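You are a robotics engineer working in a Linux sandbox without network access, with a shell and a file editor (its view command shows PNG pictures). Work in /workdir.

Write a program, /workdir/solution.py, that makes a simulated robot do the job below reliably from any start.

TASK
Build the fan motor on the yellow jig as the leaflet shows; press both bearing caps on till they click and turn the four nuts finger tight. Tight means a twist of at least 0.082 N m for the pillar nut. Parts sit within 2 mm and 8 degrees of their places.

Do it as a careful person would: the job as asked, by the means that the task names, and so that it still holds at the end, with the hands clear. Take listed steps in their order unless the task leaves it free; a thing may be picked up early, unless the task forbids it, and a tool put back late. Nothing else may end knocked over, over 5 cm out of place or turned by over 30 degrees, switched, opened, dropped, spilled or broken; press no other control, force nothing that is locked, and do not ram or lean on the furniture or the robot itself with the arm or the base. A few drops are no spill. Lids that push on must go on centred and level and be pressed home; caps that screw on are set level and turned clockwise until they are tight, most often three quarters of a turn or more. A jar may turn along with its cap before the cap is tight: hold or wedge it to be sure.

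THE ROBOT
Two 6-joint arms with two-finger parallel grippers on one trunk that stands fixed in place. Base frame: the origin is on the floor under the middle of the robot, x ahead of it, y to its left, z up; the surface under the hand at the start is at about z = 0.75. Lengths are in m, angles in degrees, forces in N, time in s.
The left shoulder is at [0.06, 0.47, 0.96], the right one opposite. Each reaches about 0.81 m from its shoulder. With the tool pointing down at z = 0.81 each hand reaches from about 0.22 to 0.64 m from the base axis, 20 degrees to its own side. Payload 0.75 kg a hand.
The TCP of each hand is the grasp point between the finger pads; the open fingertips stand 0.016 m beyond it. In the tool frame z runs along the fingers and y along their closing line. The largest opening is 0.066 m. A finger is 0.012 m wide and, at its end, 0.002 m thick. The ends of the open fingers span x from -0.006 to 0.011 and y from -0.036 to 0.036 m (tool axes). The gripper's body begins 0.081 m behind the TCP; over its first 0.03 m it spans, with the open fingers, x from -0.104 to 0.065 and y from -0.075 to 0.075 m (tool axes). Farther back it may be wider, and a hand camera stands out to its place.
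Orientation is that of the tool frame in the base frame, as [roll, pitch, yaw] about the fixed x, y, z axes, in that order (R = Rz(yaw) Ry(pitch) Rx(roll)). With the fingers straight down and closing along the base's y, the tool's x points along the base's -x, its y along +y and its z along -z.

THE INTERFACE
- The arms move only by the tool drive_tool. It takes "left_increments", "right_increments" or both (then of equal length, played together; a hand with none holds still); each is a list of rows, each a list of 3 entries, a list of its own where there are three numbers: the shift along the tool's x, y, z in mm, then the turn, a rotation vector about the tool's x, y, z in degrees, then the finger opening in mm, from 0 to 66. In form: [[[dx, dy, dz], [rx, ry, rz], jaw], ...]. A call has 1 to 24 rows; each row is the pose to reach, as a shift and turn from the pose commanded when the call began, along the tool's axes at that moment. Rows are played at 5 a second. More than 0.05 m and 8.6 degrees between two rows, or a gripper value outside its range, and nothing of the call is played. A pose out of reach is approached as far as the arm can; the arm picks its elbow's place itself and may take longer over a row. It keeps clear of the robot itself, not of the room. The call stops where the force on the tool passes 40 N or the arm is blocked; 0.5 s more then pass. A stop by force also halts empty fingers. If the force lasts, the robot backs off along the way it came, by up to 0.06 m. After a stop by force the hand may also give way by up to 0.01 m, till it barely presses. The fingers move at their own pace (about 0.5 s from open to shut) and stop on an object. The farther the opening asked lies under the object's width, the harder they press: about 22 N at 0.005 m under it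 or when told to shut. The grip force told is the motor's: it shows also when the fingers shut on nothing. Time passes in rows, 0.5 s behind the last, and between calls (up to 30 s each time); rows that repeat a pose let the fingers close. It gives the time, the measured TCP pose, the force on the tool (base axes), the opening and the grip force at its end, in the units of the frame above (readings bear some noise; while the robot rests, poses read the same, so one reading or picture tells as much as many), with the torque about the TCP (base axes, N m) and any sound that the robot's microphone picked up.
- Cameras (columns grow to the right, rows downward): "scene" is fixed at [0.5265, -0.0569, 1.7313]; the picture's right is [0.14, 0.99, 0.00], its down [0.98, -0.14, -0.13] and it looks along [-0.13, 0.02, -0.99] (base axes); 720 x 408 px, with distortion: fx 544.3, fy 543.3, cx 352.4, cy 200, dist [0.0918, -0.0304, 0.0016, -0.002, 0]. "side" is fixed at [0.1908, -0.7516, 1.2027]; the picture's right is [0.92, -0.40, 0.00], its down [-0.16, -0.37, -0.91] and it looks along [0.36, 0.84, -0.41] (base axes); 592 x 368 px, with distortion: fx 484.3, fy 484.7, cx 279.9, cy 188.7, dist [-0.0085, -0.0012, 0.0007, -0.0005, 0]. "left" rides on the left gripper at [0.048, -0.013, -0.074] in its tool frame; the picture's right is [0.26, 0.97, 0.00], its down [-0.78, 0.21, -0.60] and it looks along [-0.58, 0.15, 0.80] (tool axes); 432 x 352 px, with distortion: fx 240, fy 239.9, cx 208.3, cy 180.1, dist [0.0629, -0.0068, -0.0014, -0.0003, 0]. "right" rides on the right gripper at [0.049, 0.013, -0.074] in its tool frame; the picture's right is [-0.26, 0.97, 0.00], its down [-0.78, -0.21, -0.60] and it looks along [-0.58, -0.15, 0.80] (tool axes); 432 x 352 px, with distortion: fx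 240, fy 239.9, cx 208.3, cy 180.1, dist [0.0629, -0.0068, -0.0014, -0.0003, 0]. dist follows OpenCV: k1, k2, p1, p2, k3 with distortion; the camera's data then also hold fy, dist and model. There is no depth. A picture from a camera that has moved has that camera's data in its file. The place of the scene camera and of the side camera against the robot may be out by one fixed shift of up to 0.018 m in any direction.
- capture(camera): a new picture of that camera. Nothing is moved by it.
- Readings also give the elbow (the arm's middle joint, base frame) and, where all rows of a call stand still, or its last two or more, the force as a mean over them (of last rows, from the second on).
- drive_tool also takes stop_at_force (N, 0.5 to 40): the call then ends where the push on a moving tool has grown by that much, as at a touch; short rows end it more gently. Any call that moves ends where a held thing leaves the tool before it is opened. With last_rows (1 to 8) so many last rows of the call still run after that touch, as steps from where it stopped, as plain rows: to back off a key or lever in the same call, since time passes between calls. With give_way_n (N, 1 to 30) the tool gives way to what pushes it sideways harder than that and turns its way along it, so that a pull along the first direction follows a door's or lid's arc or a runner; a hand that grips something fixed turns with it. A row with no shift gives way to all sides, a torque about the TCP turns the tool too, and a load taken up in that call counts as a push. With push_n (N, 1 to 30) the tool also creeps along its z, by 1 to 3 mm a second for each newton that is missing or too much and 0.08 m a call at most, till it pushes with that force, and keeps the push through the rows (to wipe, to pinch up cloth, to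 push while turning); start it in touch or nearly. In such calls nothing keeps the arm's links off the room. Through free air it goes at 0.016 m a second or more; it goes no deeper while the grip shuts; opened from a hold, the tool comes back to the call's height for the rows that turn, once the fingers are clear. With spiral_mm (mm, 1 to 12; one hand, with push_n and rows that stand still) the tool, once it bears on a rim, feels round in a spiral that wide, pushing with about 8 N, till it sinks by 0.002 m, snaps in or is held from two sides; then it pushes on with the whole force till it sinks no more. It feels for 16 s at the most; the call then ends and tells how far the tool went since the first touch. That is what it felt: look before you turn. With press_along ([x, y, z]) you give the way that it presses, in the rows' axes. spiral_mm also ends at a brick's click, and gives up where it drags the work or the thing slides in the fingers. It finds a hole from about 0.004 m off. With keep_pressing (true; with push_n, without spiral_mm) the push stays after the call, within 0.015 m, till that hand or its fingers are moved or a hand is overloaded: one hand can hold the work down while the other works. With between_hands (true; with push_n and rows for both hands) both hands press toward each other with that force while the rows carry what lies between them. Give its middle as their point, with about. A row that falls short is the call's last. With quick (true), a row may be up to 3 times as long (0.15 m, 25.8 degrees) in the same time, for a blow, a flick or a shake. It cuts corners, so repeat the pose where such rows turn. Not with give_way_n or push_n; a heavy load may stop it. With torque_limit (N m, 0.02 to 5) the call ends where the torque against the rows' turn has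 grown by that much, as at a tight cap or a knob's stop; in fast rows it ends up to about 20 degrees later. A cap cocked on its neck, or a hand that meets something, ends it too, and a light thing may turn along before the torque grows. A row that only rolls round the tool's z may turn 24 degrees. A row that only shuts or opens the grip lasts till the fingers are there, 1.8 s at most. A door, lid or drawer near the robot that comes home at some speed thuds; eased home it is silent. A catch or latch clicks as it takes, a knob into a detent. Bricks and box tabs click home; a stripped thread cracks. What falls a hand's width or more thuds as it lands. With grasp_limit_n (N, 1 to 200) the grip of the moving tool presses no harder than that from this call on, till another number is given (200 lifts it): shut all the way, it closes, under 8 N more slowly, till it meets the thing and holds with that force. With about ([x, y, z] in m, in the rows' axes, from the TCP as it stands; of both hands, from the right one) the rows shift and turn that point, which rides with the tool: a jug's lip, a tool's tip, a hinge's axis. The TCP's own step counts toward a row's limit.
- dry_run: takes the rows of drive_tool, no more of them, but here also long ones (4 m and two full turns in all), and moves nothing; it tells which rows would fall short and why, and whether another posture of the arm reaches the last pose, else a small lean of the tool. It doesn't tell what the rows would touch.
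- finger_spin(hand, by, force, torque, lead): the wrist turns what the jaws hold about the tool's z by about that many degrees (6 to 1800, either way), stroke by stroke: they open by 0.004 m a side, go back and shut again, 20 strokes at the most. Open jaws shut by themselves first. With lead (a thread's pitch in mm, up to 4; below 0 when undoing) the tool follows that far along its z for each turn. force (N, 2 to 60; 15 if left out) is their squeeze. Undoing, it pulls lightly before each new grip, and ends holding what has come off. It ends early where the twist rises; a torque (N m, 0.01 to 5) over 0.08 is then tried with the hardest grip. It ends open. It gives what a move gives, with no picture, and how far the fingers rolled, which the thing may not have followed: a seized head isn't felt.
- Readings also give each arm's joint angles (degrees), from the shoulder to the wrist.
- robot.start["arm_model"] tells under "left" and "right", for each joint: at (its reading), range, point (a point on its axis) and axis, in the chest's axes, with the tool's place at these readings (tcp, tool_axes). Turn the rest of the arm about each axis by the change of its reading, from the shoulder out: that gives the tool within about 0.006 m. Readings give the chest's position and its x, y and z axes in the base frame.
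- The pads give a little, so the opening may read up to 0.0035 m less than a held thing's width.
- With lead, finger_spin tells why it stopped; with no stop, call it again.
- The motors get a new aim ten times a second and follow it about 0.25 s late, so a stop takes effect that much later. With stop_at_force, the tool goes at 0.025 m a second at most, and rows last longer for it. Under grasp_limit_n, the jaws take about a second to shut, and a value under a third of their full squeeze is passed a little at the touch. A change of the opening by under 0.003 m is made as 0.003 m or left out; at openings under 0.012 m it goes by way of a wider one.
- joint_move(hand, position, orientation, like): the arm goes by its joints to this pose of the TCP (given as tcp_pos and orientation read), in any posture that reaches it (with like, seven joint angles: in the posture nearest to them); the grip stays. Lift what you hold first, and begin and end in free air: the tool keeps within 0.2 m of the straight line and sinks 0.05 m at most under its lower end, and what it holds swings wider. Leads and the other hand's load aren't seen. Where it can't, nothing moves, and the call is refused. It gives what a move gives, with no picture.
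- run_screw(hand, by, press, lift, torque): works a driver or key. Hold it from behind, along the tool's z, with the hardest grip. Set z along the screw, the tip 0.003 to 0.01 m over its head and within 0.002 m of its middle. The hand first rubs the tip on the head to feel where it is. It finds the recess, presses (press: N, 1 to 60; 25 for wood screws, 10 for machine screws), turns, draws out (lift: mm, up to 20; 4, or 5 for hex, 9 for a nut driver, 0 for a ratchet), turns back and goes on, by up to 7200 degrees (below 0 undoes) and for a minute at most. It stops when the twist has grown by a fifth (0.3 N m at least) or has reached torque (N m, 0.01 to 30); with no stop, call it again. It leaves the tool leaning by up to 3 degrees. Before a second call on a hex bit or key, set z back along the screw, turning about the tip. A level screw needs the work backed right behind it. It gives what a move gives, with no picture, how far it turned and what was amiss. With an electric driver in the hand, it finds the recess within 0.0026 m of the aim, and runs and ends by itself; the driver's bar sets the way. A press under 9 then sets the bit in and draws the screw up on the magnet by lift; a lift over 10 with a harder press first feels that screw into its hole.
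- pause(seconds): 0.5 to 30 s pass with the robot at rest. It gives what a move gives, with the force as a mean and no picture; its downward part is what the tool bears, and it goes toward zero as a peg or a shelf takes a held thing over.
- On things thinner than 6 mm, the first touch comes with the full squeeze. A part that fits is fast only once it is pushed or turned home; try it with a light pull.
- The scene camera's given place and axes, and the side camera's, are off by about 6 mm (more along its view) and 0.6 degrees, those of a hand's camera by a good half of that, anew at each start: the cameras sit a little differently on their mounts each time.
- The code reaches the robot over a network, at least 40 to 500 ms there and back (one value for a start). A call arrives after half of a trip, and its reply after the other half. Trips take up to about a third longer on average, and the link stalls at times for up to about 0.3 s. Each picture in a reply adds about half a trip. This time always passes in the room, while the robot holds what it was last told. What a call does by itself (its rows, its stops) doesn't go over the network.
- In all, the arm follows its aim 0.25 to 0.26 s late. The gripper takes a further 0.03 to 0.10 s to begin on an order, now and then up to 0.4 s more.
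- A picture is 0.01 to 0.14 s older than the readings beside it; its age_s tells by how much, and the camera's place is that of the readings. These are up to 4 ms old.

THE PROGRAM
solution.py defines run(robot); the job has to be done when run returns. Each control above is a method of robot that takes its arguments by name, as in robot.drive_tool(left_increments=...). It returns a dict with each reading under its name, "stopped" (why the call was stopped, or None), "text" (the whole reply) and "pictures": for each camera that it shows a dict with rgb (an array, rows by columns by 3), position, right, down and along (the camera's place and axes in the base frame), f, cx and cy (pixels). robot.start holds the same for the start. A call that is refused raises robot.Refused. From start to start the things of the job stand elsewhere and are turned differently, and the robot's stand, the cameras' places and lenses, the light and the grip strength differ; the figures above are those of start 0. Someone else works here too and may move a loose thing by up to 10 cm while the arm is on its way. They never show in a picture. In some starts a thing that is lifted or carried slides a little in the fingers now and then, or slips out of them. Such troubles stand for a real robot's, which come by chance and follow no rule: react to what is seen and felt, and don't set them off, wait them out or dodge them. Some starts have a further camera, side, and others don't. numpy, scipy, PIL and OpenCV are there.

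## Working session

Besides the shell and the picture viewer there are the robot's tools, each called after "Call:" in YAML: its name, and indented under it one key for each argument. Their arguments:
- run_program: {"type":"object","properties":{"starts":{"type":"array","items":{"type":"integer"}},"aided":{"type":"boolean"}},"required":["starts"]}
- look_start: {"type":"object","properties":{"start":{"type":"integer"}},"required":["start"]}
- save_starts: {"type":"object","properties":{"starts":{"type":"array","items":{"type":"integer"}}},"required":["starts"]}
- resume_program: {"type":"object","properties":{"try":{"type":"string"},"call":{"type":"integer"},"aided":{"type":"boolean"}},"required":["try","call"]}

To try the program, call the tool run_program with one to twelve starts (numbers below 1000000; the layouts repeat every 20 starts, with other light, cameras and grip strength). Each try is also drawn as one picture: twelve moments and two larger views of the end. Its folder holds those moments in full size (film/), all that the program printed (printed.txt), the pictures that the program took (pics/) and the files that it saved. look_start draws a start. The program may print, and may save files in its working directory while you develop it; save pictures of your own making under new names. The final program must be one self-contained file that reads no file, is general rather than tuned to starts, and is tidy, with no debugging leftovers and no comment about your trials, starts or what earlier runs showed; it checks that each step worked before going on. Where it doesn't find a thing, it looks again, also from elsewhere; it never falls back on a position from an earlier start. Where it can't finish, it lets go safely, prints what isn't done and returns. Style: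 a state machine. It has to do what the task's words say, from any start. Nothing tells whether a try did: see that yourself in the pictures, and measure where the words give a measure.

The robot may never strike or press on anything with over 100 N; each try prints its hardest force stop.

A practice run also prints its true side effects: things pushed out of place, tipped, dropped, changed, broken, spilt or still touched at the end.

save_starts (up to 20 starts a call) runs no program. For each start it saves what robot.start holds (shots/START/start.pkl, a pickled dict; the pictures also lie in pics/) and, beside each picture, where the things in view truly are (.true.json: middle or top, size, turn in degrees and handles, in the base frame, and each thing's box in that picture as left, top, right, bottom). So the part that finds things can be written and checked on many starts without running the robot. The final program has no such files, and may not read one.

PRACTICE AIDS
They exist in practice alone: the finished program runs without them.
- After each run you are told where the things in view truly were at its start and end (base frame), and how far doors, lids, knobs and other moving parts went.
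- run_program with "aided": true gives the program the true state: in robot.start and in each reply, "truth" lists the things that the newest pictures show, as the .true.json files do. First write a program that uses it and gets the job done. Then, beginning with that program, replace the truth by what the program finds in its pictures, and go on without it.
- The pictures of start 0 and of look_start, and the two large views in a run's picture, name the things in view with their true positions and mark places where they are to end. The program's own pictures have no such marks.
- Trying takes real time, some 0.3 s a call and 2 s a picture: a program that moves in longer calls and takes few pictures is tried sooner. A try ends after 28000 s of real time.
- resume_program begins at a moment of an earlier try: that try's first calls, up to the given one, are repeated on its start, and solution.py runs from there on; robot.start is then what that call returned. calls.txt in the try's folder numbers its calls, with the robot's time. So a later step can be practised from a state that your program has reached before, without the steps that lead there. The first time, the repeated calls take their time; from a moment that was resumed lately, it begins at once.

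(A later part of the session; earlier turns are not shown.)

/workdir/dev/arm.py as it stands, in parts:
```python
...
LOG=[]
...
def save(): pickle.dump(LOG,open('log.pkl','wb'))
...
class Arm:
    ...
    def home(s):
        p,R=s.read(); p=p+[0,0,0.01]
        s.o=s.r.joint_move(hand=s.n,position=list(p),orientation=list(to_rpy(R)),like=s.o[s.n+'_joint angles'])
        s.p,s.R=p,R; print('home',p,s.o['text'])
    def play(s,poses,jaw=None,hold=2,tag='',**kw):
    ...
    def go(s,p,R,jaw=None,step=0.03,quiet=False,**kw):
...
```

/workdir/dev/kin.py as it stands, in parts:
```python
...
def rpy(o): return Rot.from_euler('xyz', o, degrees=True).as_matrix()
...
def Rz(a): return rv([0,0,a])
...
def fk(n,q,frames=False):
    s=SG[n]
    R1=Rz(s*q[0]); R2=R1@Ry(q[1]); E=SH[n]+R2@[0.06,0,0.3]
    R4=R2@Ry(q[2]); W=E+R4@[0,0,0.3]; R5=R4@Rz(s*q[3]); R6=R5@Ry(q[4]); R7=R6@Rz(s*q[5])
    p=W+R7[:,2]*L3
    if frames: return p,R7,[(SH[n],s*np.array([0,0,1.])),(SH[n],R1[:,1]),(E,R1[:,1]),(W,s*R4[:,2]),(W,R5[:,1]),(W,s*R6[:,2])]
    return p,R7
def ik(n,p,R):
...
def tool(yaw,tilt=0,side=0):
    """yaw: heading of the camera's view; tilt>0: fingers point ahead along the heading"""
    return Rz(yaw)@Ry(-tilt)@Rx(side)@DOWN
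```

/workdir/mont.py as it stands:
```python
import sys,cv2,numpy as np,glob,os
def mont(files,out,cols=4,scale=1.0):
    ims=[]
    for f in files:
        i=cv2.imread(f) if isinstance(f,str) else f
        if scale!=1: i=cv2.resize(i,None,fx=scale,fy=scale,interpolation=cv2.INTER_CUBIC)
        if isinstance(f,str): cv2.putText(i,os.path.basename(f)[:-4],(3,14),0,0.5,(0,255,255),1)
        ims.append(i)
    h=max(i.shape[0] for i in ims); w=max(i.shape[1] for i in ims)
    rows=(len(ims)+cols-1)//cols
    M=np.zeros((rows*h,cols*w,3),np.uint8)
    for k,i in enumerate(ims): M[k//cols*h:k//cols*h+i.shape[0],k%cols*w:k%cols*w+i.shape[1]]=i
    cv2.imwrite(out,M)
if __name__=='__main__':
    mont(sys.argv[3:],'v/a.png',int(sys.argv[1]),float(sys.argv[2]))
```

```bash
cd /workdir; for d in $(ls -d runs/* | tail -3); do cat $d/printed.txt | grep -v "^left_\|^right_\|^chest" | cut -c1-420 | tail -9; done
```

```text
0.0
right cmd [ 0.33 -0.15  0.87] err [ -2.2  -4.7 -14.1] [-1.7  1.6  0.1] q [49.6, 22.1, 0.0, 100.2, 0.2, 60.1, 49.3] 78.5
left cmd [0.33 0.12 0.92] err [ 0.7  1.5 -1.9] [0.6 0.5 0.1] q [39.2, 9.3, 0.0, 116.2, 51.1, 39.6, -87.0] 82.3
left cmd [0.33 0.03 0.85] err [-4.1  4.6 -8.2] [ 0.9  0.6 -0.1] q [47.9, 27.1, 0.0, 108.5, 73.7, 29.5, -104.2] 84.3
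right cmd [ 0.33 -0.12  0.87] err [-2.  -2.8 -4.8] [-0.7  0.7  0.4] q [52.2, 24.5, 0.0, 94.1, 0.2, 62.5, 51.7] 85.5
right cmd [ 0.33 -0.12  0.87] err [-1.9 -2.5 -4.8] [-0.6  0.8 -0.4] q [52.2, 24.5, 0.0, 94.0, 0.2, 62.5, 7.5] 88.1
right cmd [ 0.33 -0.12  0.87] err [-0.6 -3.2 -5.2] [-0.8  0.4 -0.2] q [52.3, 24.6, 0.0, 94.1, -0.2, 62.2, -37.5] 90.5
right hand would fall short: row 2 (row 2: the arm would meet the other arm; short by 0.288 m and 0.0 degrees; no clear posture reaches the last pose from here)
real 72.675950050354 1798128643.8708525
0.0
right cmd [ 0.33 -0.15  0.87] err [ -5.1  -4.4 -15.7] [-1.5  1.5 -0.1] q [49.9, 21.9, 0.0, 100.9, 0.2, 59.4, 49.8] 77.2
left cmd [0.33 0.12 0.92] err [ 0.3  1.2 -2. ] [ 0.3  0.5 -0.1] q [39.2, 9.2, 0.0, 116.5, 51.7, 39.5, -87.8] 81.0
left cmd [0.33 0.03 0.85] err [-3.5  5.7 -7.5] [1.1 0.9 0.2] q [47.8, 26.9, 0.0, 108.6, 73.1, 29.5, -103.4] 83.1
right cmd [ 0.33 -0.12  0.87] err [-3.9 -3.6 -5.6] [-0.6  0.6 -0.1] q [52.4, 24.2, 0.0, 94.8, 0.1, 61.9, 52.4] 84.3
right cmd [ 0.33 -0.12  0.87] err [-3.5 -3.  -5.8] [-0.6  0.6  0.2] q [52.4, 24.3, 0.0, 94.6, 0.2, 62.0, 7.1] 86.9
right cmd [ 0.33 -0.12  0.87] err [-2.9 -3.4 -5.7] [-0.7  0.5 -0.2] q [52.4, 24.3, 0.0, 94.5, 0.0, 62.0, -37.4] 89.3
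right hand would fall short: row 2 (row 2: the arm would meet the other arm; short by 0.29 m and 0.0 degrees; no clear posture reaches the last pose from here)
real 70.70773077011108 1798128646.4092355
0.0
right cmd [ 0.33 -0.15  0.87] err [ -6.5  -5.7 -14.3] [-1.6  1.4  0.3] q [50.0, 21.5, 0.0, 101.3, 0.1, 59.4, 49.6] 78.0
left cmd [0.33 0.12 0.92] err [-0.5  1.7 -2.3] [0.5 0.2 0.2] q [39.3, 8.9, 0.0, 116.8, 51.6, 39.0, -87.5] 81.8
left cmd [0.33 0.03 0.85] err [-3.8  5.8 -7.8] [1.2 1.  0. ] q [47.8, 27.0, 0.0, 108.4, 72.6, 29.8, -102.9] 83.8
right cmd [ 0.33 -0.12  0.87] err [-4.6 -4.3 -6.3] [-0.6  0.6  0.5] q [52.4, 24.1, 0.0, 95.1, 0.2, 61.7, 51.8] 85.1
right cmd [ 0.33 -0.12  0.87] err [-2.7 -3.2 -6.1] [-0.8  0.5 -0.3] q [52.4, 24.4, 0.0, 94.4, 0.0, 62.1, 7.6] 87.7
right cmd [ 0.33 -0.12  0.87] err [-2.9 -2.8 -6.1] [-0.6  0.6 -0. ] q [52.4, 24.5, 0.0, 94.4, 0.1, 62.1, -37.7] 90.0
right hand would fall short: row 2 (row 2: the arm would meet the other arm; short by 0.289 m and 0.0 degrees; no clear posture reaches the last pose from here)
real 70.60849809646606 1798128645.367739
```

```bash
cd /workdir
cat > dev/h1.py <<'EOF'
import pickle,sys,numpy as np
from kin import *
np.set_printoptions(precision=2,suppress=True,linewidth=200)
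for r in ('004_start2','004_start8'):
  L=pickle.load(open(f'/workdir/runs/{r}/log.pkl','rb'))
  q0=None
  for e in L:
    if e['tag']=='hyst' and e['kind']=='move':
        o=e['o']; qc=ik('right',e['cp'],e['cR']); q=ik('right',o['right_tcp_pos'],rpy(o['right_orientation']))
        if q0 is None: q0=qc
        j=np.delete(o['right_joint angles'],2)
        print(qc-q0,q-qc,j-q, np.array(o['right_mean force']))
    if r!='004_start2' and q0 is not None and o['clock']>35: break
EOF
cd dev; python3 h1.py
```

```text
[0. 0. 0. 0. 0. 0.] [-0.1   0.45  0.71 -0.07  0.04  0.04] [ 0.    0.19 -0.23 -0.04  0.14  0.02] [-3.28 -3.28  0.11]Traceback (most recent call last):
  File "/workdir/dev/h1.py", line 12, in <module>
    print(qc-q0,q-qc,j-q, np.array(o['right_mean force']))
                                   ~^^^^^^^^^^^^^^^^^^^^
KeyError: 'right_mean force'
```

```bash
cd /workdir/dev; sed -i "s/o\['right_mean force'\]/o['right_wrist_force']/" h1.py; python3 h1.py
```

```text
[0. 0. 0. 0. 0. 0.] [-0.1   0.45  0.71 -0.07  0.04  0.04] [ 0.    0.19 -0.23 -0.04  0.14  0.02] [-3.2 -3.1 -0.4]
[ 0.15 -0.25  0.38  0.25  0.25  0.25] [-0.05  0.79  0.25 -0.27 -0.21 -0.04] [-0.01  0.1  -0.15  0.    0.14 -0.06] [-0.2  0.4  0.6]
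[ 0.3  -0.5   0.75  0.5   0.5   0.5 ] [-0.13  1.05 -0.12 -0.12  0.21 -0.19] [ 0.03  0.09 -0.06  0.    0.07 -0.16] [0.9 2.1 1.2]
[ 0.45 -0.75  1.13  0.75  0.75  0.75] [ 0.01  1.29  0.18 -0.09 -0.03  0.22] [ 0.04  0.1  -0.13 -0.08  0.06 -0.02] [1.6 1.5 0. ]
[ 0.6 -1.   1.5  1.   1.   1. ] [ 0.01  1.6  -0.26 -0.24  0.12  0.09] [-0.01  0.04 -0.07  0.02  0.06 -0.03] [ 3.2  3.5 -0.2]
[ 0.75 -1.25  1.87  1.25  1.25  1.25] [ 0.01  1.83 -0.2  -0.29  0.15  0.01] [ 0.03  0.06 -0.    0.02 -0.12 -0.11] [ 3.8  4.2 -0.1]
[ 0.9  -1.5   2.25  1.5   1.5   1.5 ] [-0.07  2.05  0.17 -0.29 -0.13 -0.26] [-0.04  0.09 -0.15  0.07  0.11 -0.09] [ 4.9  5.5 -0.3]
[ 1.05 -1.75  2.63  1.75  1.75  1.75] [ 0.04  2.27  0.02 -0.34 -0.3   0.16] [ 0.01  0.12 -0.07  0.08  0.03 -0.06] [ 5.6  5.9 -1.7]
[ 1.2 -2.   3.   2.   2.   2. ] [-0.07  2.43 -0.12 -0.2   0.27 -0.18] [ 0.07  0.11 -0.11 -0.01  0.01  0.03] [ 3.1  2.8 -1.2]
[ 1.05 -1.75  2.63  1.75  1.75  1.75] [ 0.11  2.17  0.39 -0.11 -0.19  0.14] [ 0.04  0.02 -0.04 -0.06  0.02 -0.04] [ 7.2  5.2 -1.3]
[ 0.9  -1.5   2.25  1.5   1.5   1.5 ] [ 0.24  1.81  0.91 -0.08 -0.07  0.46] [-0.05  0.13 -0.19  0.06  0.15 -0.11] [ 2.3  0.7 -2.4]
[ 0.75 -1.25  1.87  1.25  1.25  1.25] [ 0.1   1.58  0.84  0.18  0.13 -0.08] [-0.05  0.11 -0.04 -0.05 -0.   -0.02] [ 0.6  1.3 -0.7]
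[ 0.6 -1.   1.5  1.   1.   1. ] [0.18 1.28 0.49 0.17 0.26 0.19] [ 0.02  0.06 -0.12  0.01  0.12 -0.04] [-2.4 -2.1 -1.2]
[ 0.45 -0.75  1.13  0.75  0.75  0.75] [0.17 0.97 0.58 0.1  0.38 0.41] [-0.03  0.12 -0.23  0.04  0.15 -0.11] [-4.2 -3.4 -0.6]
[ 0.3  -0.5   0.75  0.5   0.5   0.5 ] [ 0.08  0.67  0.43  0.26  0.32 -0.04] [ 0.02  0.17 -0.3  -0.07  0.16 -0.01] [-3.9 -4.6 -0.9]
[ 0.15 -0.25  0.38  0.25  0.25  0.25] [0.19 0.53 0.63 0.01 0.36 0.18] [-0.04  0.06 -0.13 -0.07  0.07 -0.07] [-3.2 -3.4  0.1]
[0. 0. 0. 0. 0. 0.] [0.04 0.77 0.23 0.21 0.49 0.16] [-0.04  0.07 -0.05 -0.02 -0.01 -0.  ] [-0.5 -0.9  0.3]
[-0.15  0.25 -0.37 -0.25 -0.25 -0.25] [0.16 0.46 0.72 0.14 0.3  0.02] [-0.01  0.13 -0.17 -0.01  0.14 -0.11] [-5.8 -4.2 -0.4]
[-0.3   0.5  -0.75 -0.5  -0.5  -0.5 ] [0.23 0.7  0.3  0.02 0.66 0.15] [-0.03  0.04 -0.08 -0.04  0.02 -0.1 ] [-5.4 -5.1 -0.8]
[-0.45  0.75 -1.12 -0.75 -0.75 -0.75] [ 0.23  0.52  0.56 -0.02 -0.14  0.29] [ 0.02  0.17 -0.36  0.05  0.27 -0.09] [-3.6 -3.6 -0.2]
[-0.6  1.  -1.5 -1.  -1.  -1. ] [0.03 0.86 0.1  0.25 0.14 0.11] [-0.03  0.08 -0.13  0.04  0.04 -0.05] [-1.4 -0.3  0.7]
[-0.75  1.25 -1.87 -1.25 -1.25 -1.25] [ 0.18  0.85  0.17 -0.19  0.37  0.36] [-0.03  0.14 -0.22  0.03  0.06 -0.06] [-6.3 -4.4 -0.5]
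[-0.9   1.5  -2.25 -1.5  -1.5  -1.5 ] [-0.07  0.64  0.46  0.18  0.35  0.18] [-0.03  0.1  -0.13 -0.09  0.03  0.07] [-2.5 -1.4  0.7]
[-1.05  1.75 -2.62 -1.75 -1.75 -1.75] [0.06 0.55 0.77 0.02 0.19 0.13] [-0.02  0.14 -0.17  0.01  0.14 -0.13] [-6.1 -4.1  0.4]
[-1.2  2.  -3.  -2.  -2.  -2. ] [ 0.07  0.81  0.31 -0.09  0.36  0.31] [ 0.03  0.13 -0.13  0.08  0.12 -0.16] [-1.9 -1.9  0.9]
[-1.05  1.75 -2.62 -1.75 -1.75 -1.75] [-0.12  1.14  0.01 -0.14  0.15  0.03] [-0.03  0.05 -0.01 -0.02  0.08 -0.13] [2.8 1.8 1.5]
[-0.9   1.5  -2.25 -1.5  -1.5  -1.5 ] [-0.21  1.35  0.19 -0.31 -0.11 -0.2 ] [ 0.01  0.08 -0.16  0.09  0.09 -0.05] [3.2 2.4 0.2]
[-0.75  1.25 -1.87 -1.25 -1.25 -1.25] [-0.23  1.62  0.17  0.01  0.27 -0.41] [-0.02  0.07 -0.12  0.02  0.06 -0.09] [5.6 4.5 0. ]
[-0.6  1.  -1.5 -1.  -1.  -1. ] [-0.11  1.81  0.32 -0.12  0.28  0.03] [ 0.01  0.13 -0.15  0.    0.1  -0.07] [ 2.1  1.9 -1.9]
[-0.45  0.75 -1.12 -0.75 -0.75 -0.75] [ 0.    2.04  0.35  0.06 -0.06  0.04] [ 0.05  0.15 -0.26 -0.03  0.19  0.06] [ 6.1  4.9 -1. ]
[-0.3   0.5  -0.75 -0.5  -0.5  -0.5 ] [-0.    2.02  0.67 -0.22 -0.34 -0.05] [ 0.    0.12 -0.15  0.    0.12 -0.1 ] [ 4.9  4.5 -2.3]
[-0.15  0.25 -0.37 -0.25 -0.25 -0.25] [-0.14  2.21  0.31 -0.14 -0.14  0.06] [-0.01  0.18 -0.16 -0.02  0.07 -0.05] [ 4.8  4.8 -1.4]
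[0. 0. 0. 0. 0. 0.] [-0.23  2.31  0.12  0.    0.17 -0.11] [ 0.03  0.13 -0.15 -0.02  0.11 -0.03] [ 4.2  3.2 -1.2]
[ 0.15 -0.25  0.38  0.25  0.25  0.25] [-0.13  2.17  0.64 -0.28 -0.49 -0.2 ] [-0.02  0.12 -0.14  0.01  0.02 -0.1 ] [6.6 5.9 0.1]
[ 0.3  -0.5   0.75  0.5   0.5   0.5 ] [-0.23  2.4   0.29 -0.19 -0.14 -0.05] [ 0.03  0.14 -0.16 -0.02  0.12 -0.1 ] [ 5.4  4.3 -1.9]
[ 0.45 -0.75  1.13  0.75  0.75  0.75] [-0.22  2.29  0.25 -0.05 -0.1  -0.2 ] [-0.04  0.19 -0.3  -0.02  0.23  0.  ] [ 2.2  1.8 -1.5]
[ 0.6 -1.   1.5  1.   1.   1. ] [-0.35  2.58 -0.31  0.12  0.29 -0.4 ] [ 0.05  0.06 -0.11 -0.03 -0.01 -0.05] [ 3.9  3.6 -1.7]
[ 0.75 -1.25  1.87  1.25  1.25  1.25] [-0.29  2.17  0.27 -0.14 -0.06 -0.54] [ 0.04  0.12 -0.17  0.08  0.09 -0.06] [ 6.   6.1 -1.1]
[ 0.9  -1.5   2.25  1.5   1.5   1.5 ] [-0.27  2.22  0.28 -0.06 -0.02 -0.25] [ 0.07  0.12 -0.15 -0.05  0.11  0.  ] [ 7.6  6.3 -1.3]
[ 1.05 -1.75  2.63  1.75  1.75  1.75] [-0.22  2.39 -0.02  0.01  0.3  -0.41] [-0.03  0.1  -0.13 -0.07  0.03  0.02] [ 3.6  3.  -1.7]
[ 1.2 -2.   3.   2.   2.   2. ] [-0.16  2.08  0.37 -0.28 -0.16 -0.44] [-0.05  0.15 -0.2  -0.04  0.14 -0.01] [ 6.6  6.4 -0.2]
[0. 0. 0. 0. 0. 0.] [-0.1   0.3   0.87 -0.05 -0.07 -0.06] [-0.01  0.13 -0.1  -0.06  0.06 -0.08] [-4.4 -4.7 -0.5]
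[ 0.15 -0.25  0.38  0.25  0.25  0.25] [-0.16  0.55  0.64  0.01 -0.38 -0.36] [ 0.01  0.14 -0.14  0.03  0.11 -0.04] [3.1 1.6 0.2]
[ 0.3  -0.5   0.75  0.5   0.5   0.5 ] [-0.16  0.82  0.23 -0.25  0.09 -0.45] [-0.05  0.11 -0.11  0.04  0.09 -0.1 ] [-1.4 -0.6 -0.3]
[ 0.45 -0.75  1.13  0.75  0.75  0.75] [-0.09  1.07  0.06 -0.34 -0.07 -0.07] [ 0.04  0.12 -0.11 -0.03 -0.   -0.03] [2.2 1.7 1. ]
[ 0.6 -1.   1.5  1.   1.   1. ] [-0.22  1.26  0.5  -0.25 -0.29 -0.33] [ 0.02  0.08 -0.23 -0.06  0.07 -0.02] [4.7 3.7 0.1]
[ 0.75 -1.25  1.87  1.25  1.25  1.25] [-0.25  1.54  0.11 -0.1  -0.28 -0.03] [-0.01  0.05 -0.01  0.04  0.01 -0.07] [5.4 3.3 1.1]
[ 0.9  -1.5   2.25  1.5   1.5   1.5 ] [-0.1   1.69  0.17 -0.28 -0.08  0.1 ] [-0.    0.15 -0.24  0.06  0.16 -0.14] [ 3.1  2.8 -0.6]
[ 1.05 -1.75  2.63  1.75  1.75  1.75] [-0.2   1.95  0.12 -0.39 -0.08 -0.15] [-0.06  0.14 -0.08  0.02  0.01 -0.05] [ 6.3  4.7 -0.4]
[ 1.2 -2.   3.   2.   2.   2. ] [-0.24  1.9   0.55 -0.1  -0.37 -0.4 ] [-0.06  0.03 -0.08 -0.02  0.05 -0.04] [ 6.6  6.1 -0.7]
[ 1.05 -1.75  2.63  1.75  1.75  1.75] [-0.1   1.66  0.5  -0.07  0.22 -0.06] [-0.06  0.03 -0.05  0.01  0.01 -0.14] [ 0.7  0.8 -0.8]
[ 0.9  -1.5   2.25  1.5   1.5   1.5 ] [ 0.06  1.28  0.77 -0.05  0.31  0.18] [ 0.04  0.16 -0.25 -0.06  0.17 -0.12] [-1.9 -1.3 -0.8]
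[ 0.75 -1.25  1.87  1.25  1.25  1.25] [ 0.19  1.05  0.24 -0.06  0.56  0.4 ] [-0.04  0.13 -0.24 -0.01  0.17 -0.09] [-3.1 -2.1 -0.3]
[ 0.6 -1.   1.5  1.   1.   1. ] [ 0.17  0.83  0.54 -0.13  0.28  0.11] [ 0.03  0.1  -0.16  0.02  0.1  -0.06] [-0.5 -0.4  0.2]
[ 0.45 -0.75  1.13  0.75  0.75  0.75] [0.1  0.57 0.56 0.11 0.3  0.23] [-0.05  0.12 -0.21  0.02  0.13 -0.13] [-2.8 -2.2  0.5]
[ 0.3  -0.5   0.75  0.5   0.5   0.5 ] [0.15 0.63 0.42 0.04 0.18 0.02] [-0.06  0.11 -0.19 -0.05  0.1  -0.07] [-3.9 -4.3  0.3]
[ 0.15 -0.25  0.38  0.25  0.25  0.25] [ 0.18  0.58  0.54 -0.01  0.5   0.27] [-0.03  0.1  -0.14  0.05  0.13 -0.07] [-4.6 -6.3  0.1]
[0. 0. 0. 0. 0. 0.] [0.09 0.66 0.48 0.09 0.46 0.25] [ 0.01  0.08 -0.11 -0.    0.02  0.  ] [-4.3 -4.2 -0.4]
[-0.15  0.25 -0.38 -0.25 -0.25 -0.25] [ 0.19  0.48  0.78  0.16  0.12 -0.05] [ 0.06  0.11 -0.13 -0.02  0.11  0.06] [-4.8 -3.4 -0.3]
[-0.3   0.5  -0.75 -0.5  -0.5  -0.5 ] [0.06 0.76 0.11 0.15 0.59 0.04] [ 0.03  0.08 -0.08  0.04 -0.01 -0.08] [-1.1 -0.5  0.9]
[-0.45  0.75 -1.13 -0.75 -0.75 -0.75] [ 0.17  0.47  0.69 -0.01 -0.32  0.24] [-0.03  0.12 -0.19 -0.06  0.15 -0.04] [-1.2  0.   0.6]
[-0.6  1.  -1.5 -1.  -1.  -1. ] [ 0.17  0.34  0.94 -0.05 -0.07  0.47] [ 0.02  0.1  -0.27  0.03  0.15 -0.12] [-2.9 -2.8  2.1]
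[-0.75  1.25 -1.87 -1.25 -1.25 -1.25] [ 0.15  0.53  0.65  0.21  0.19 -0.02] [-0.01  0.16 -0.2   0.03  0.14 -0.07] [-5.  -3.9 -0.5]
[-0.9   1.5  -2.25 -1.5  -1.5  -1.5 ] [ 0.1   0.7   0.48  0.21 -0.04  0.06] [-0.    0.14 -0.26 -0.03  0.22 -0.1 ] [0.7 1.6 0.4]
[-1.05  1.75 -2.62 -1.75 -1.75 -1.75] [0.23 0.67 0.46 0.09 0.38 0.25] [ 0.02  0.02 -0.06  0.05  0.05 -0.05] [-5.8 -4.9 -1.3]
```

```bash
cd /workdir; cat > solution.py <<'EOF'
import sys,time; sys.path.insert(0,'/workdir/dev')
from arm import *
def run(robot):
    t0=time.time()
    L=Arm(robot,'left'); R=Arm(robot,'right')
    L.home(); R.home()
    L.go([0.33,0.25,1.0],tool(0))
    R.go([0.47,-0.11,0.93],tool(40,20))
    T=tool(40,15)
    R.go([0.49,-0.09,0.905],T)
    q0=ik('right',R.p,R.R)
    rng=np.random.default_rng(0)
    def path(qs,tag): R.play([fk('right',q) for q in qs],hold=0,tag=tag)
    for k in range(6): path([q0],'still')
    for k in range(3):
        R.o=robot.pause(seconds=2); LOG.append(dict(kind='move',tag='pause',arm='right',cp=R.p,cR=R.R,o=R.o))
    off=np.array([-0.8,-2.5,1.5,1.5,1.5,1.5])
    for name,prof in (('one',[1,1,0]),('two',[1,1,.5,0]),('four',[1,1,.75,.5,.25,0]),('ease',[1,1,.6,.3,.12,.04,0]),('shake',[1,-.8,.6,-.45,.3,-.2,.12,-.06,0]),('onehold',[1,1,0,0,0,0])):
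        for k in range(10):
            q=q0+rng.normal(0,0.2,6)
            path([q+off*a for a in prof],name)
    for j in (0,2,3,4):
        for k in range(8):
            q=q0.copy(); q[j]+=rng.normal(0,0.2); o=np.zeros(6); o[j]=off[j]
            path([q+o*a for a in (1,1,.5,0)],'single%d'%j)
    save()
    print('real',time.time()-t0, t0)
EOF
cat > dev/h2.py <<'EOF'
import pickle,sys,numpy as np,glob
from kin import *
np.set_printoptions(precision=2,suppress=True,linewidth=200)
for r in sorted(glob.glob('/workdir/runs/%s_*'%sys.argv[1])):
  L=pickle.load(open(f'{r}/log.pkl','rb')); D={}
  for e in L:
    if e['tag'] and e['kind']=='move':
        o=e['o']; qc=ik('right',e['cp'],e['cR']); q=ik('right',o['right_tcp_pos'],rpy(o['right_orientation']))
        D.setdefault(e['tag'],[]).append(np.r_[q-qc,Rz(-42)@(o['right_tcp_pos']-e['cp'])*1000])
  print(r)
  for t,d in D.items():
    d=np.array(d)
    if t in sys.argv[2:]: print(d)
    print('%8s'%t,d[1:].mean(0),d[1:].std(0))
EOF
```

```text
(no output)
```

Call:
run_program:
  starts: [2,8]

```text
start 2: the program ran to its end; ended at 175 s after 106 calls; force stops 0; side effects: none; picture: runs/005_start2/film.png
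truly, at the start (base frame, m): rear end bell middle [0.475, 0.075, 0.768], turned -90.0 degrees; front end bell middle [0.475, -0.195, 0.769], turned -90.0 degrees; stator middle [0.585, 0.075, 0.778], turned -90.0 degrees; armature middle [0.595, 0.165, 0.825], turned -90.0 degrees; nylon spacer middle [0.595, 0.215, 0.764], turned -90.0 degrees; shaft bush middle [0.455, 0.155, 0.763], turned -90.0 degrees; felt ring middle [0.455, 0.208, 0.762], turned -90.0 degrees; shaft bush middle [0.455, -0.275, 0.763], turned -90.0 degrees; felt ring middle [0.455, -0.328, 0.762], turned -90.0 degrees; fibre washer middle [0.57, -0.175, 0.769], turned -90.0 degrees; fibre washer middle [0.57, -0.223, 0.769], turned -90.0 degrees; fibre washer middle [0.57, -0.271, 0.769], turned -90.0 degrees; fibre washer middle [0.57, -0.319, 0.769], turned -90.0 degrees; bearing cap middle [0.515, 0.175, 0.764], turned -90.0 degrees; bearing cap middle [0.515, -0.295, 0.764], turned -90.0 degrees; pillar nut middle [0.62, -0.175, 0.769], turned -90.0 degrees
truly, at the end (base frame, m): rear end bell middle [0.475, 0.075, 0.768], turned -90.0 degrees; front end bell middle [0.475, -0.195, 0.769], turned -90.0 degrees; stator middle [0.585, 0.075, 0.778], turned -90.0 degrees; armature middle [0.595, 0.165, 0.825], turned -90.0 degrees; nylon spacer middle [0.595, 0.215, 0.764], turned -90.0 degrees; shaft bush middle [0.455, 0.155, 0.763], turned -90.0 degrees; felt ring middle [0.455, 0.208, 0.762], turned -90.0 degrees; shaft bush middle [0.455, -0.275, 0.763], turned -90.0 degrees; felt ring middle [0.455, -0.328, 0.762], turned -90.0 degrees; fibre washer middle [0.57, -0.175, 0.769], turned -90.0 degrees; fibre washer middle [0.57, -0.223, 0.769], turned -90.0 degrees; fibre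 washer middle [0.57, -0.271, 0.769], turned -90.0 degrees; fibre washer middle [0.57, -0.319, 0.769], turned -90.0 degrees; bearing cap middle [0.515, 0.175, 0.764], turned -90.0 degrees; bearing cap middle [0.515, -0.295, 0.764], turned -90.0 degrees; pillar nut middle [0.62, -0.175, 0.769], turned -90.0 degrees
home [0.3415 0.089  1.0388] clock: 0.8
left_tcp_pos: [0.3405, 0.0899, 1.0322]
left_orientation: [178.5, -1.1, 179.8]
left_wrist_force: [-3.5, 4.0, -3.2]
left_wrist_torque: [-0.11, -0.1, -0.02]
left_finger_gap: 0.066
left_finger_force: 0.1
left_joint angles: [53.6, 24.8, 0.0, 60.5, 0.0, 96.5, 53.3]
left_elbow: [0.167, 0.3248, 1.207]
right_tcp_pos: [0.3538, -0.222, 1.0365]
right_orientation: [-179.5, -0.5, -179.7]
right_wrist_force: [0.6, 0.5, 0.5]
right_wrist_torque: [-0.03, 0.09, -0.01]
right_finger_gap: 0.066
right_finger_force: 0.0
right_joint angles: [40.2, 5.4, 0.0, 87.8, 0.0, 87.6, 39.8]
right_elbow: [0.127, -0.414, 1.253]
chest position: [0.0003, 0.0, 0.9599]
chest axes: [[1.0, 0.0, 0.0], [0.0, 1.0, 0.0], [0.0, 0.0, 1.0]]
home [ 0.3537 -0.2217  1.0465] clock: 1.7
left_tcp_pos: [0.3405, 0.0899, 1.0323]
left_orientation: [178.5, -1.1, 179.8]
left_wrist_force: [-4.2, 5.3, -2.2]
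left_wrist_torque: [-0.09, -0.09, 0.02]
left_finger_gap: 0.066
left_finger_force: 0.1
left_joint angles: [53.6, 24.8, 0.0, 60.5, 0.0, 96.6, 53.3]
left_elbow: [0.167, 0.3248, 1.207]
right_tcp_pos: [0.3526, -0.2233, 1.0408]
right_orientation: [-178.9, -1.2, -179.7]
right_wrist_force: [-3.3, -2.3, -2.2]
right_wrist_torque: [0.09, -0.07, 0.0]
right_finger_gap: 0.066
right_finger_force: 0.1
right_joint angles: [40.2, 5.7, 0.0, 86.7, 0.0, 89.3, 39.8]
right_elbow: [0.1282, -0.4132, 1.253]
chest position: [0.0003, 0.0, 0.9599]
chest axes: [[1.0, 0.0, 0.0], [0.0, 1.0, 0.0], [0.0, 0.0, 1.0]]
left cmd [0.33 0.25 1.  ] err [  0.    1.2 -10.9] [ 1.2  1.4 -0.3] q [39.0, 0.6, 0.0, 103.1, 0.0, 78.2, 38.7] 3.9
right cmd [ 0.47 -0.11  0.93] err [-4.5 -3.3 -7.5] [-1.   1.2 -0.1] q [41.5, 27.2, 0.0, 79.7, -0.6, 54.7, 1.9] 6.8
right cmd [ 0.49  -0.09   0.905] err [-2.7 -3.1 -9.2] [-0.9  0.7 -0.1] q [41.6, 37.6, 0.0, 66.1, -0.7, 62.4, 1.9] 8.2
real 92.48272514343262 1798128827.987929

start 8: the program ran to its end; ended at 176 s after 106 calls; force stops 0; side effects: none; picture: runs/005_start8/film.png
truly, at the start (base frame, m): rear end bell middle [0.475, 0.075, 0.768], turned -90.0 degrees; front end bell middle [0.475, -0.195, 0.769], turned -90.0 degrees; stator middle [0.585, 0.075, 0.778], turned -90.0 degrees; armature middle [0.595, 0.165, 0.825], turned -90.0 degrees; nylon spacer middle [0.595, 0.215, 0.764], turned -90.0 degrees; shaft bush middle [0.455, 0.155, 0.763], turned -90.0 degrees; felt ring middle [0.455, 0.208, 0.762], turned -90.0 degrees; shaft bush middle [0.455, -0.275, 0.763], turned -90.0 degrees; felt ring middle [0.455, -0.328, 0.762], turned -90.0 degrees; fibre washer middle [0.57, -0.175, 0.769], turned -90.0 degrees; fibre washer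 middle [0.57, -0.223, 0.769], turned -90.0 degrees; fibre washer middle [0.57, -0.271, 0.769], turned -90.0 degrees; fibre washer middle [0.57, -0.319, 0.769], turned -90.0 degrees; bearing cap middle [0.515, 0.175, 0.764], turned -90.0 degrees; bearing cap middle [0.515, -0.295, 0.764], turned -90.0 degrees; pillar nut middle [0.62, -0.175, 0.769], turned -90.0 degrees
truly, at the end (base frame, m): rear end bell middle [0.475, 0.075, 0.768], turned -90.0 degrees; front end bell middle [0.475, -0.195, 0.769], turned -90.0 degrees; stator middle [0.585, 0.075, 0.778], turned -90.0 degrees; armature middle [0.595, 0.165, 0.825], turned -90.0 degrees; nylon spacer middle [0.595, 0.215, 0.764], turned -90.0 degrees; shaft bush middle [0.455, 0.155, 0.763], turned -90.0 degrees; felt ring middle [0.455, 0.208, 0.762], turned -90.0 degrees; shaft bush middle [0.455, -0.275, 0.763], turned -90.0 degrees; felt ring middle [0.455, -0.328, 0.762], turned -90.0 degrees; fibre washer middle [0.57, -0.175, 0.769], turned -90.0 degrees; fibre washer middle [0.57, -0.223, 0.769], turned -90.0 degrees; fibre washer middle [0.57, -0.271, 0.769], turned -90.0 degrees; fibre washer middle [0.57, -0.319, 0.769], turned -90.0 degrees; bearing cap middle [0.515, 0.175, 0.764], turned -90.0 degrees; bearing cap middle [0.515, -0.295, 0.764], turned -90.0 degrees; pillar nut middle [0.62, -0.175, 0.769], turned -90.0 degrees
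home [0.3459 0.0635 0.9853] clock: 0.8
left_tcp_pos: [0.344, 0.0655, 0.978]
left_orientation: [178.5, -1.4, 179.7]
left_wrist_force: [-4.7, 5.9, -1.1]
left_wrist_torque: [-0.08, -0.05, -0.03]
left_finger_gap: 0.066
left_finger_force: 0.1
left_joint angles: [54.8, 30.0, 0.0, 62.4, 0.3, 89.6, 54.4]
left_elbow: [0.1759, 0.3049, 1.1901]
right_tcp_pos: [0.3295, -0.2574, 1.0737]
right_orientation: [-179.4, -0.5, -179.9]
right_wrist_force: [0.4, -0.4, 0.9]
right_wrist_torque: [-0.08, 0.06, 0.0]
right_finger_gap: 0.066
right_finger_force: 0.1
right_joint angles: [38.3, -2.5, 0.0, 90.4, -0.1, 92.9, 38.1]
right_elbow: [0.0959, -0.441, 1.2619]
chest position: [-0.0002, -0.0001, 0.96]
chest axes: [[1.0, 0.0, 0.0], [0.0, 1.0, 0.0], [0.0, 0.0, 1.0]]
home [ 0.3296 -0.2573  1.0838] clock: 1.7
left_tcp_pos: [0.3441, 0.0654, 0.978]
left_orientation: [178.5, -1.4, 179.7]
left_wrist_force: [-4.3, 5.5, -1.5]
left_wrist_torque: [-0.12, -0.03, -0.03]
left_finger_gap: 0.066
left_finger_force: 0.1
left_joint angles: [54.8, 30.0, 0.0, 62.4, 0.3, 89.6, 54.4]
left_elbow: [0.1759, 0.3049, 1.1901]
right_tcp_pos: [0.3278, -0.2585, 1.0784]
right_orientation: [-178.9, -1.2, -179.9]
right_wrist_force: [-3.4, -1.9, -2.1]
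right_wrist_torque: [0.12, -0.02, -0.01]
right_finger_gap: 0.066
right_finger_force: 0.0
right_joint angles: [38.3, -2.3, 0.0, 89.3, 0.0, 94.7, 38.1]
right_elbow: [0.097, -0.4411, 1.262]
chest position: [-0.0002, -0.0001, 0.96]
chest axes: [[1.0, 0.0, 0.0], [0.0, 1.0, 0.0], [0.0, 0.0, 1.0]]
left cmd [0.33 0.25 1.  ] err [-0.9  0.  -5.9] [ 1.1  1.3 -0. ] q [39.3, 0.3, 0.0, 102.5, 0.0, 79.1, 39.3] 4.1
right cmd [ 0.47 -0.11  0.93] err [-2.5 -3.9 -9.6] [-0.8  1.1 -0.3] q [41.3, 27.3, 0.0, 80.0, -0.6, 54.0, 1.9] 7.1
right cmd [ 0.49  -0.09   0.905] err [-2.3 -4.1 -8.6] [-0.8  0.9 -0.1] q [41.5, 37.6, 0.0, 66.1, -0.5, 62.5, 1.7] 8.6
real 93.40481781959534 1798128827.9963121
```

```bash
cd /workdir/dev; python3 h2.py 005 still pause
```

```text
/workdir/runs/005_start2
[[ 0.02  0.37  0.96 -0.23 -0.22  0.24 -4.01 -0.42 -9.2 ]
 [ 0.03  0.4   0.89 -0.23 -0.18  0.24 -3.87 -0.42 -9.1 ]
 [ 0.04  0.34  1.01 -0.23 -0.34  0.25 -3.81 -0.34 -9.1 ]
 [ 0.03  0.36  0.98 -0.23 -0.33  0.24 -3.73 -0.41 -9.1 ]
 [ 0.04  0.37  0.95 -0.23 -0.31  0.25 -3.66 -0.33 -9.1 ]
 [ 0.03  0.39  0.92 -0.23 -0.3   0.24 -3.59 -0.4  -9.1 ]]
   still [ 0.03  0.37  0.95 -0.23 -0.29  0.24 -3.73 -0.38 -9.1 ] [0.   0.02 0.04 0.   0.06 0.01 0.1  0.03 0.  ]
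[[ 0.06  0.44  0.8  -0.24 -0.22  0.28 -3.32 -0.1  -8.9 ]
 [ 0.07  0.46  0.78 -0.24 -0.23  0.29 -3.26 -0.03 -9.  ]
 [ 0.07  0.49  0.73 -0.24 -0.22  0.29 -3.11 -0.02 -9.1 ]]
   pause [ 0.07  0.47  0.76 -0.24 -0.22  0.29 -3.19 -0.03 -9.05] [0.   0.02 0.02 0.   0.   0.   0.07 0.   0.05]
     one [-0.09  0.31  1.01  0.15  0.19  0.29 -5.57 -0.41 -9.22] [0.17 0.2  0.33 0.11 0.19 0.18 0.97 1.42 1.22]
     two [-0.12  0.49  0.64  0.14  0.34  0.18 -4.58 -0.77 -8.97] [0.06 0.23 0.38 0.07 0.23 0.14 1.12 0.48 0.55]
    four [-0.1   0.4   0.8   0.04  0.19  0.29 -4.7  -0.86 -8.86] [0.06 0.15 0.17 0.07 0.15 0.12 0.65 0.43 1.12]
    ease [-0.18  0.38  0.73  0.14  0.31  0.23 -4.75 -1.32 -8.41] [0.08 0.13 0.21 0.19 0.23 0.14 0.5  0.36 0.65]
   shake [ -0.     1.09   0.6   -0.07   0.03  -0.02  -4.06  -0.21 -14.48] [0.11 0.21 0.23 0.08 0.2  0.17 0.54 1.02 2.18]
 onehold [ 0.06  0.37  0.73  0.07  0.31  0.42 -4.75  0.85 -8.3 ] [0.14 0.19 0.31 0.14 0.27 0.16 0.5  1.16 1.06]
 single0 [  0.06   0.89   0.24  -0.11   0.16   0.21  -2.57   0.25 -10.43] [0.12 0.05 0.09 0.14 0.12 0.17 0.47 0.8  0.53]
 single2 [  0.05   0.93   0.86  -0.06   0.16   0.18  -5.51   0.35 -14.54] [0.01 0.03 0.24 0.08 0.19 0.04 0.51 0.28 1.15]
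 single3 [  0.02   0.93   0.37   0.14   0.17   0.09  -3.25   0.66 -11.63] [0.01 0.03 0.18 0.04 0.19 0.1  0.53 0.16 0.94]
 single4 [  0.03   1.     0.14  -0.03   0.47   0.15  -3.29   0.23 -11.25] [0.01 0.03 0.06 0.08 0.15 0.05 0.69 0.29 0.6 ]
/workdir/runs/005_start8
[[-0.13  0.32  0.9  -0.07 -0.03  0.02 -4.39 -1.43 -8.6 ]
 [-0.12  0.35  0.84 -0.07  0.01  0.02 -4.24 -1.43 -8.5 ]
 [-0.12  0.29  0.95 -0.08 -0.15  0.03 -4.18 -1.35 -8.5 ]
 [-0.11  0.31  0.93 -0.08 -0.13  0.04 -4.11 -1.28 -8.5 ]
 [-0.1   0.32  0.9  -0.08 -0.12  0.05 -4.04 -1.2  -8.5 ]
 [-0.11  0.34  0.87 -0.08 -0.11  0.04 -3.97 -1.27 -8.5 ]]
   still [-0.11  0.32  0.9  -0.08 -0.1   0.03 -4.11 -1.31 -8.5 ] [0.01 0.02 0.04 0.   0.06 0.01 0.1  0.08 0.  ]
[[-0.07  0.4   0.78 -0.09 -0.08  0.07 -3.7  -0.97 -8.6 ]
 [-0.06  0.44  0.73 -0.09 -0.07  0.09 -3.57 -0.82 -8.7 ]
 [-0.05  0.46  0.72 -0.09 -0.07  0.1  -3.5  -0.75 -8.8 ]]
   pause [-0.05  0.45  0.72 -0.09 -0.07  0.1  -3.53 -0.79 -8.75] [0.   0.01 0.01 0.   0.   0.   0.03 0.04 0.05]
     one [-0.09  0.37  0.87  0.16  0.26  0.25 -5.25 -0.41 -9.1 ] [0.06 0.15 0.28 0.12 0.32 0.16 0.38 0.32 0.67]
     two [-0.11  0.35  0.94  0.22  0.19  0.2  -5.33 -0.36 -9.26] [0.1  0.17 0.29 0.14 0.27 0.18 0.53 0.62 0.77]
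    four [-0.18  0.49  0.64  0.08  0.42  0.16 -4.87 -1.47 -9.04] [0.07 0.13 0.26 0.12 0.17 0.13 0.81 0.43 0.67]
    ease [-0.16  0.4   0.77  0.09  0.35  0.21 -5.1  -1.31 -8.9 ] [0.04 0.12 0.19 0.08 0.22 0.08 0.52 0.38 0.45]
   shake [  0.     1.1    0.46   0.02   0.     0.05  -3.3    0.12 -13.74] [0.08 0.21 0.25 0.11 0.22 0.11 0.66 0.75 1.41]
 onehold [-0.    0.46  0.72  0.11  0.32  0.32 -4.83  0.34 -9.15] [0.07 0.14 0.29 0.16 0.15 0.13 0.72 0.74 0.42]
 single0 [-0.09  0.75  0.36 -0.    0.22 -0.   -3.18 -0.9  -9.84] [0.11 0.03 0.09 0.06 0.21 0.11 0.57 0.99 0.54]
 single2 [ -0.04   0.82   0.46  -0.06   0.46   0.12  -4.53  -0.59 -11.28] [0.03 0.01 0.2  0.05 0.12 0.1  0.7  0.2  1.21]
 single3 [  0.06   0.84   0.59   0.14   0.09   0.05  -3.9    1.06 -12.04] [0.02 0.02 0.05 0.17 0.13 0.17 0.5  0.65 0.22]
 single4 [  0.06   0.9    0.47  -0.07   0.33   0.08  -4.23   0.37 -12.03] [0.02 0.03 0.06 0.06 0.27 0.05 0.79 0.2  0.21]
```

```bash
cd /workdir
python3 -c "
import cv2,numpy as np
i=cv2.imread('shots/0/pics/000_scene.png')[170:390,160:560]
j=cv2.imread('shots/13/pics/000_scene.png')[100:320,150:550]
cv2.imwrite('v/b.png',np.vstack([cv2.resize(k,None,fx=4,fy=4,interpolation=cv2.INTER_CUBIC) for k in (i,j)]))
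"; f=($(ls runs/004_start8/pics/*.png | tail -n 9)); python3 mont.py 3 1.4 ${f[@]}
```

```text
(no output)
```

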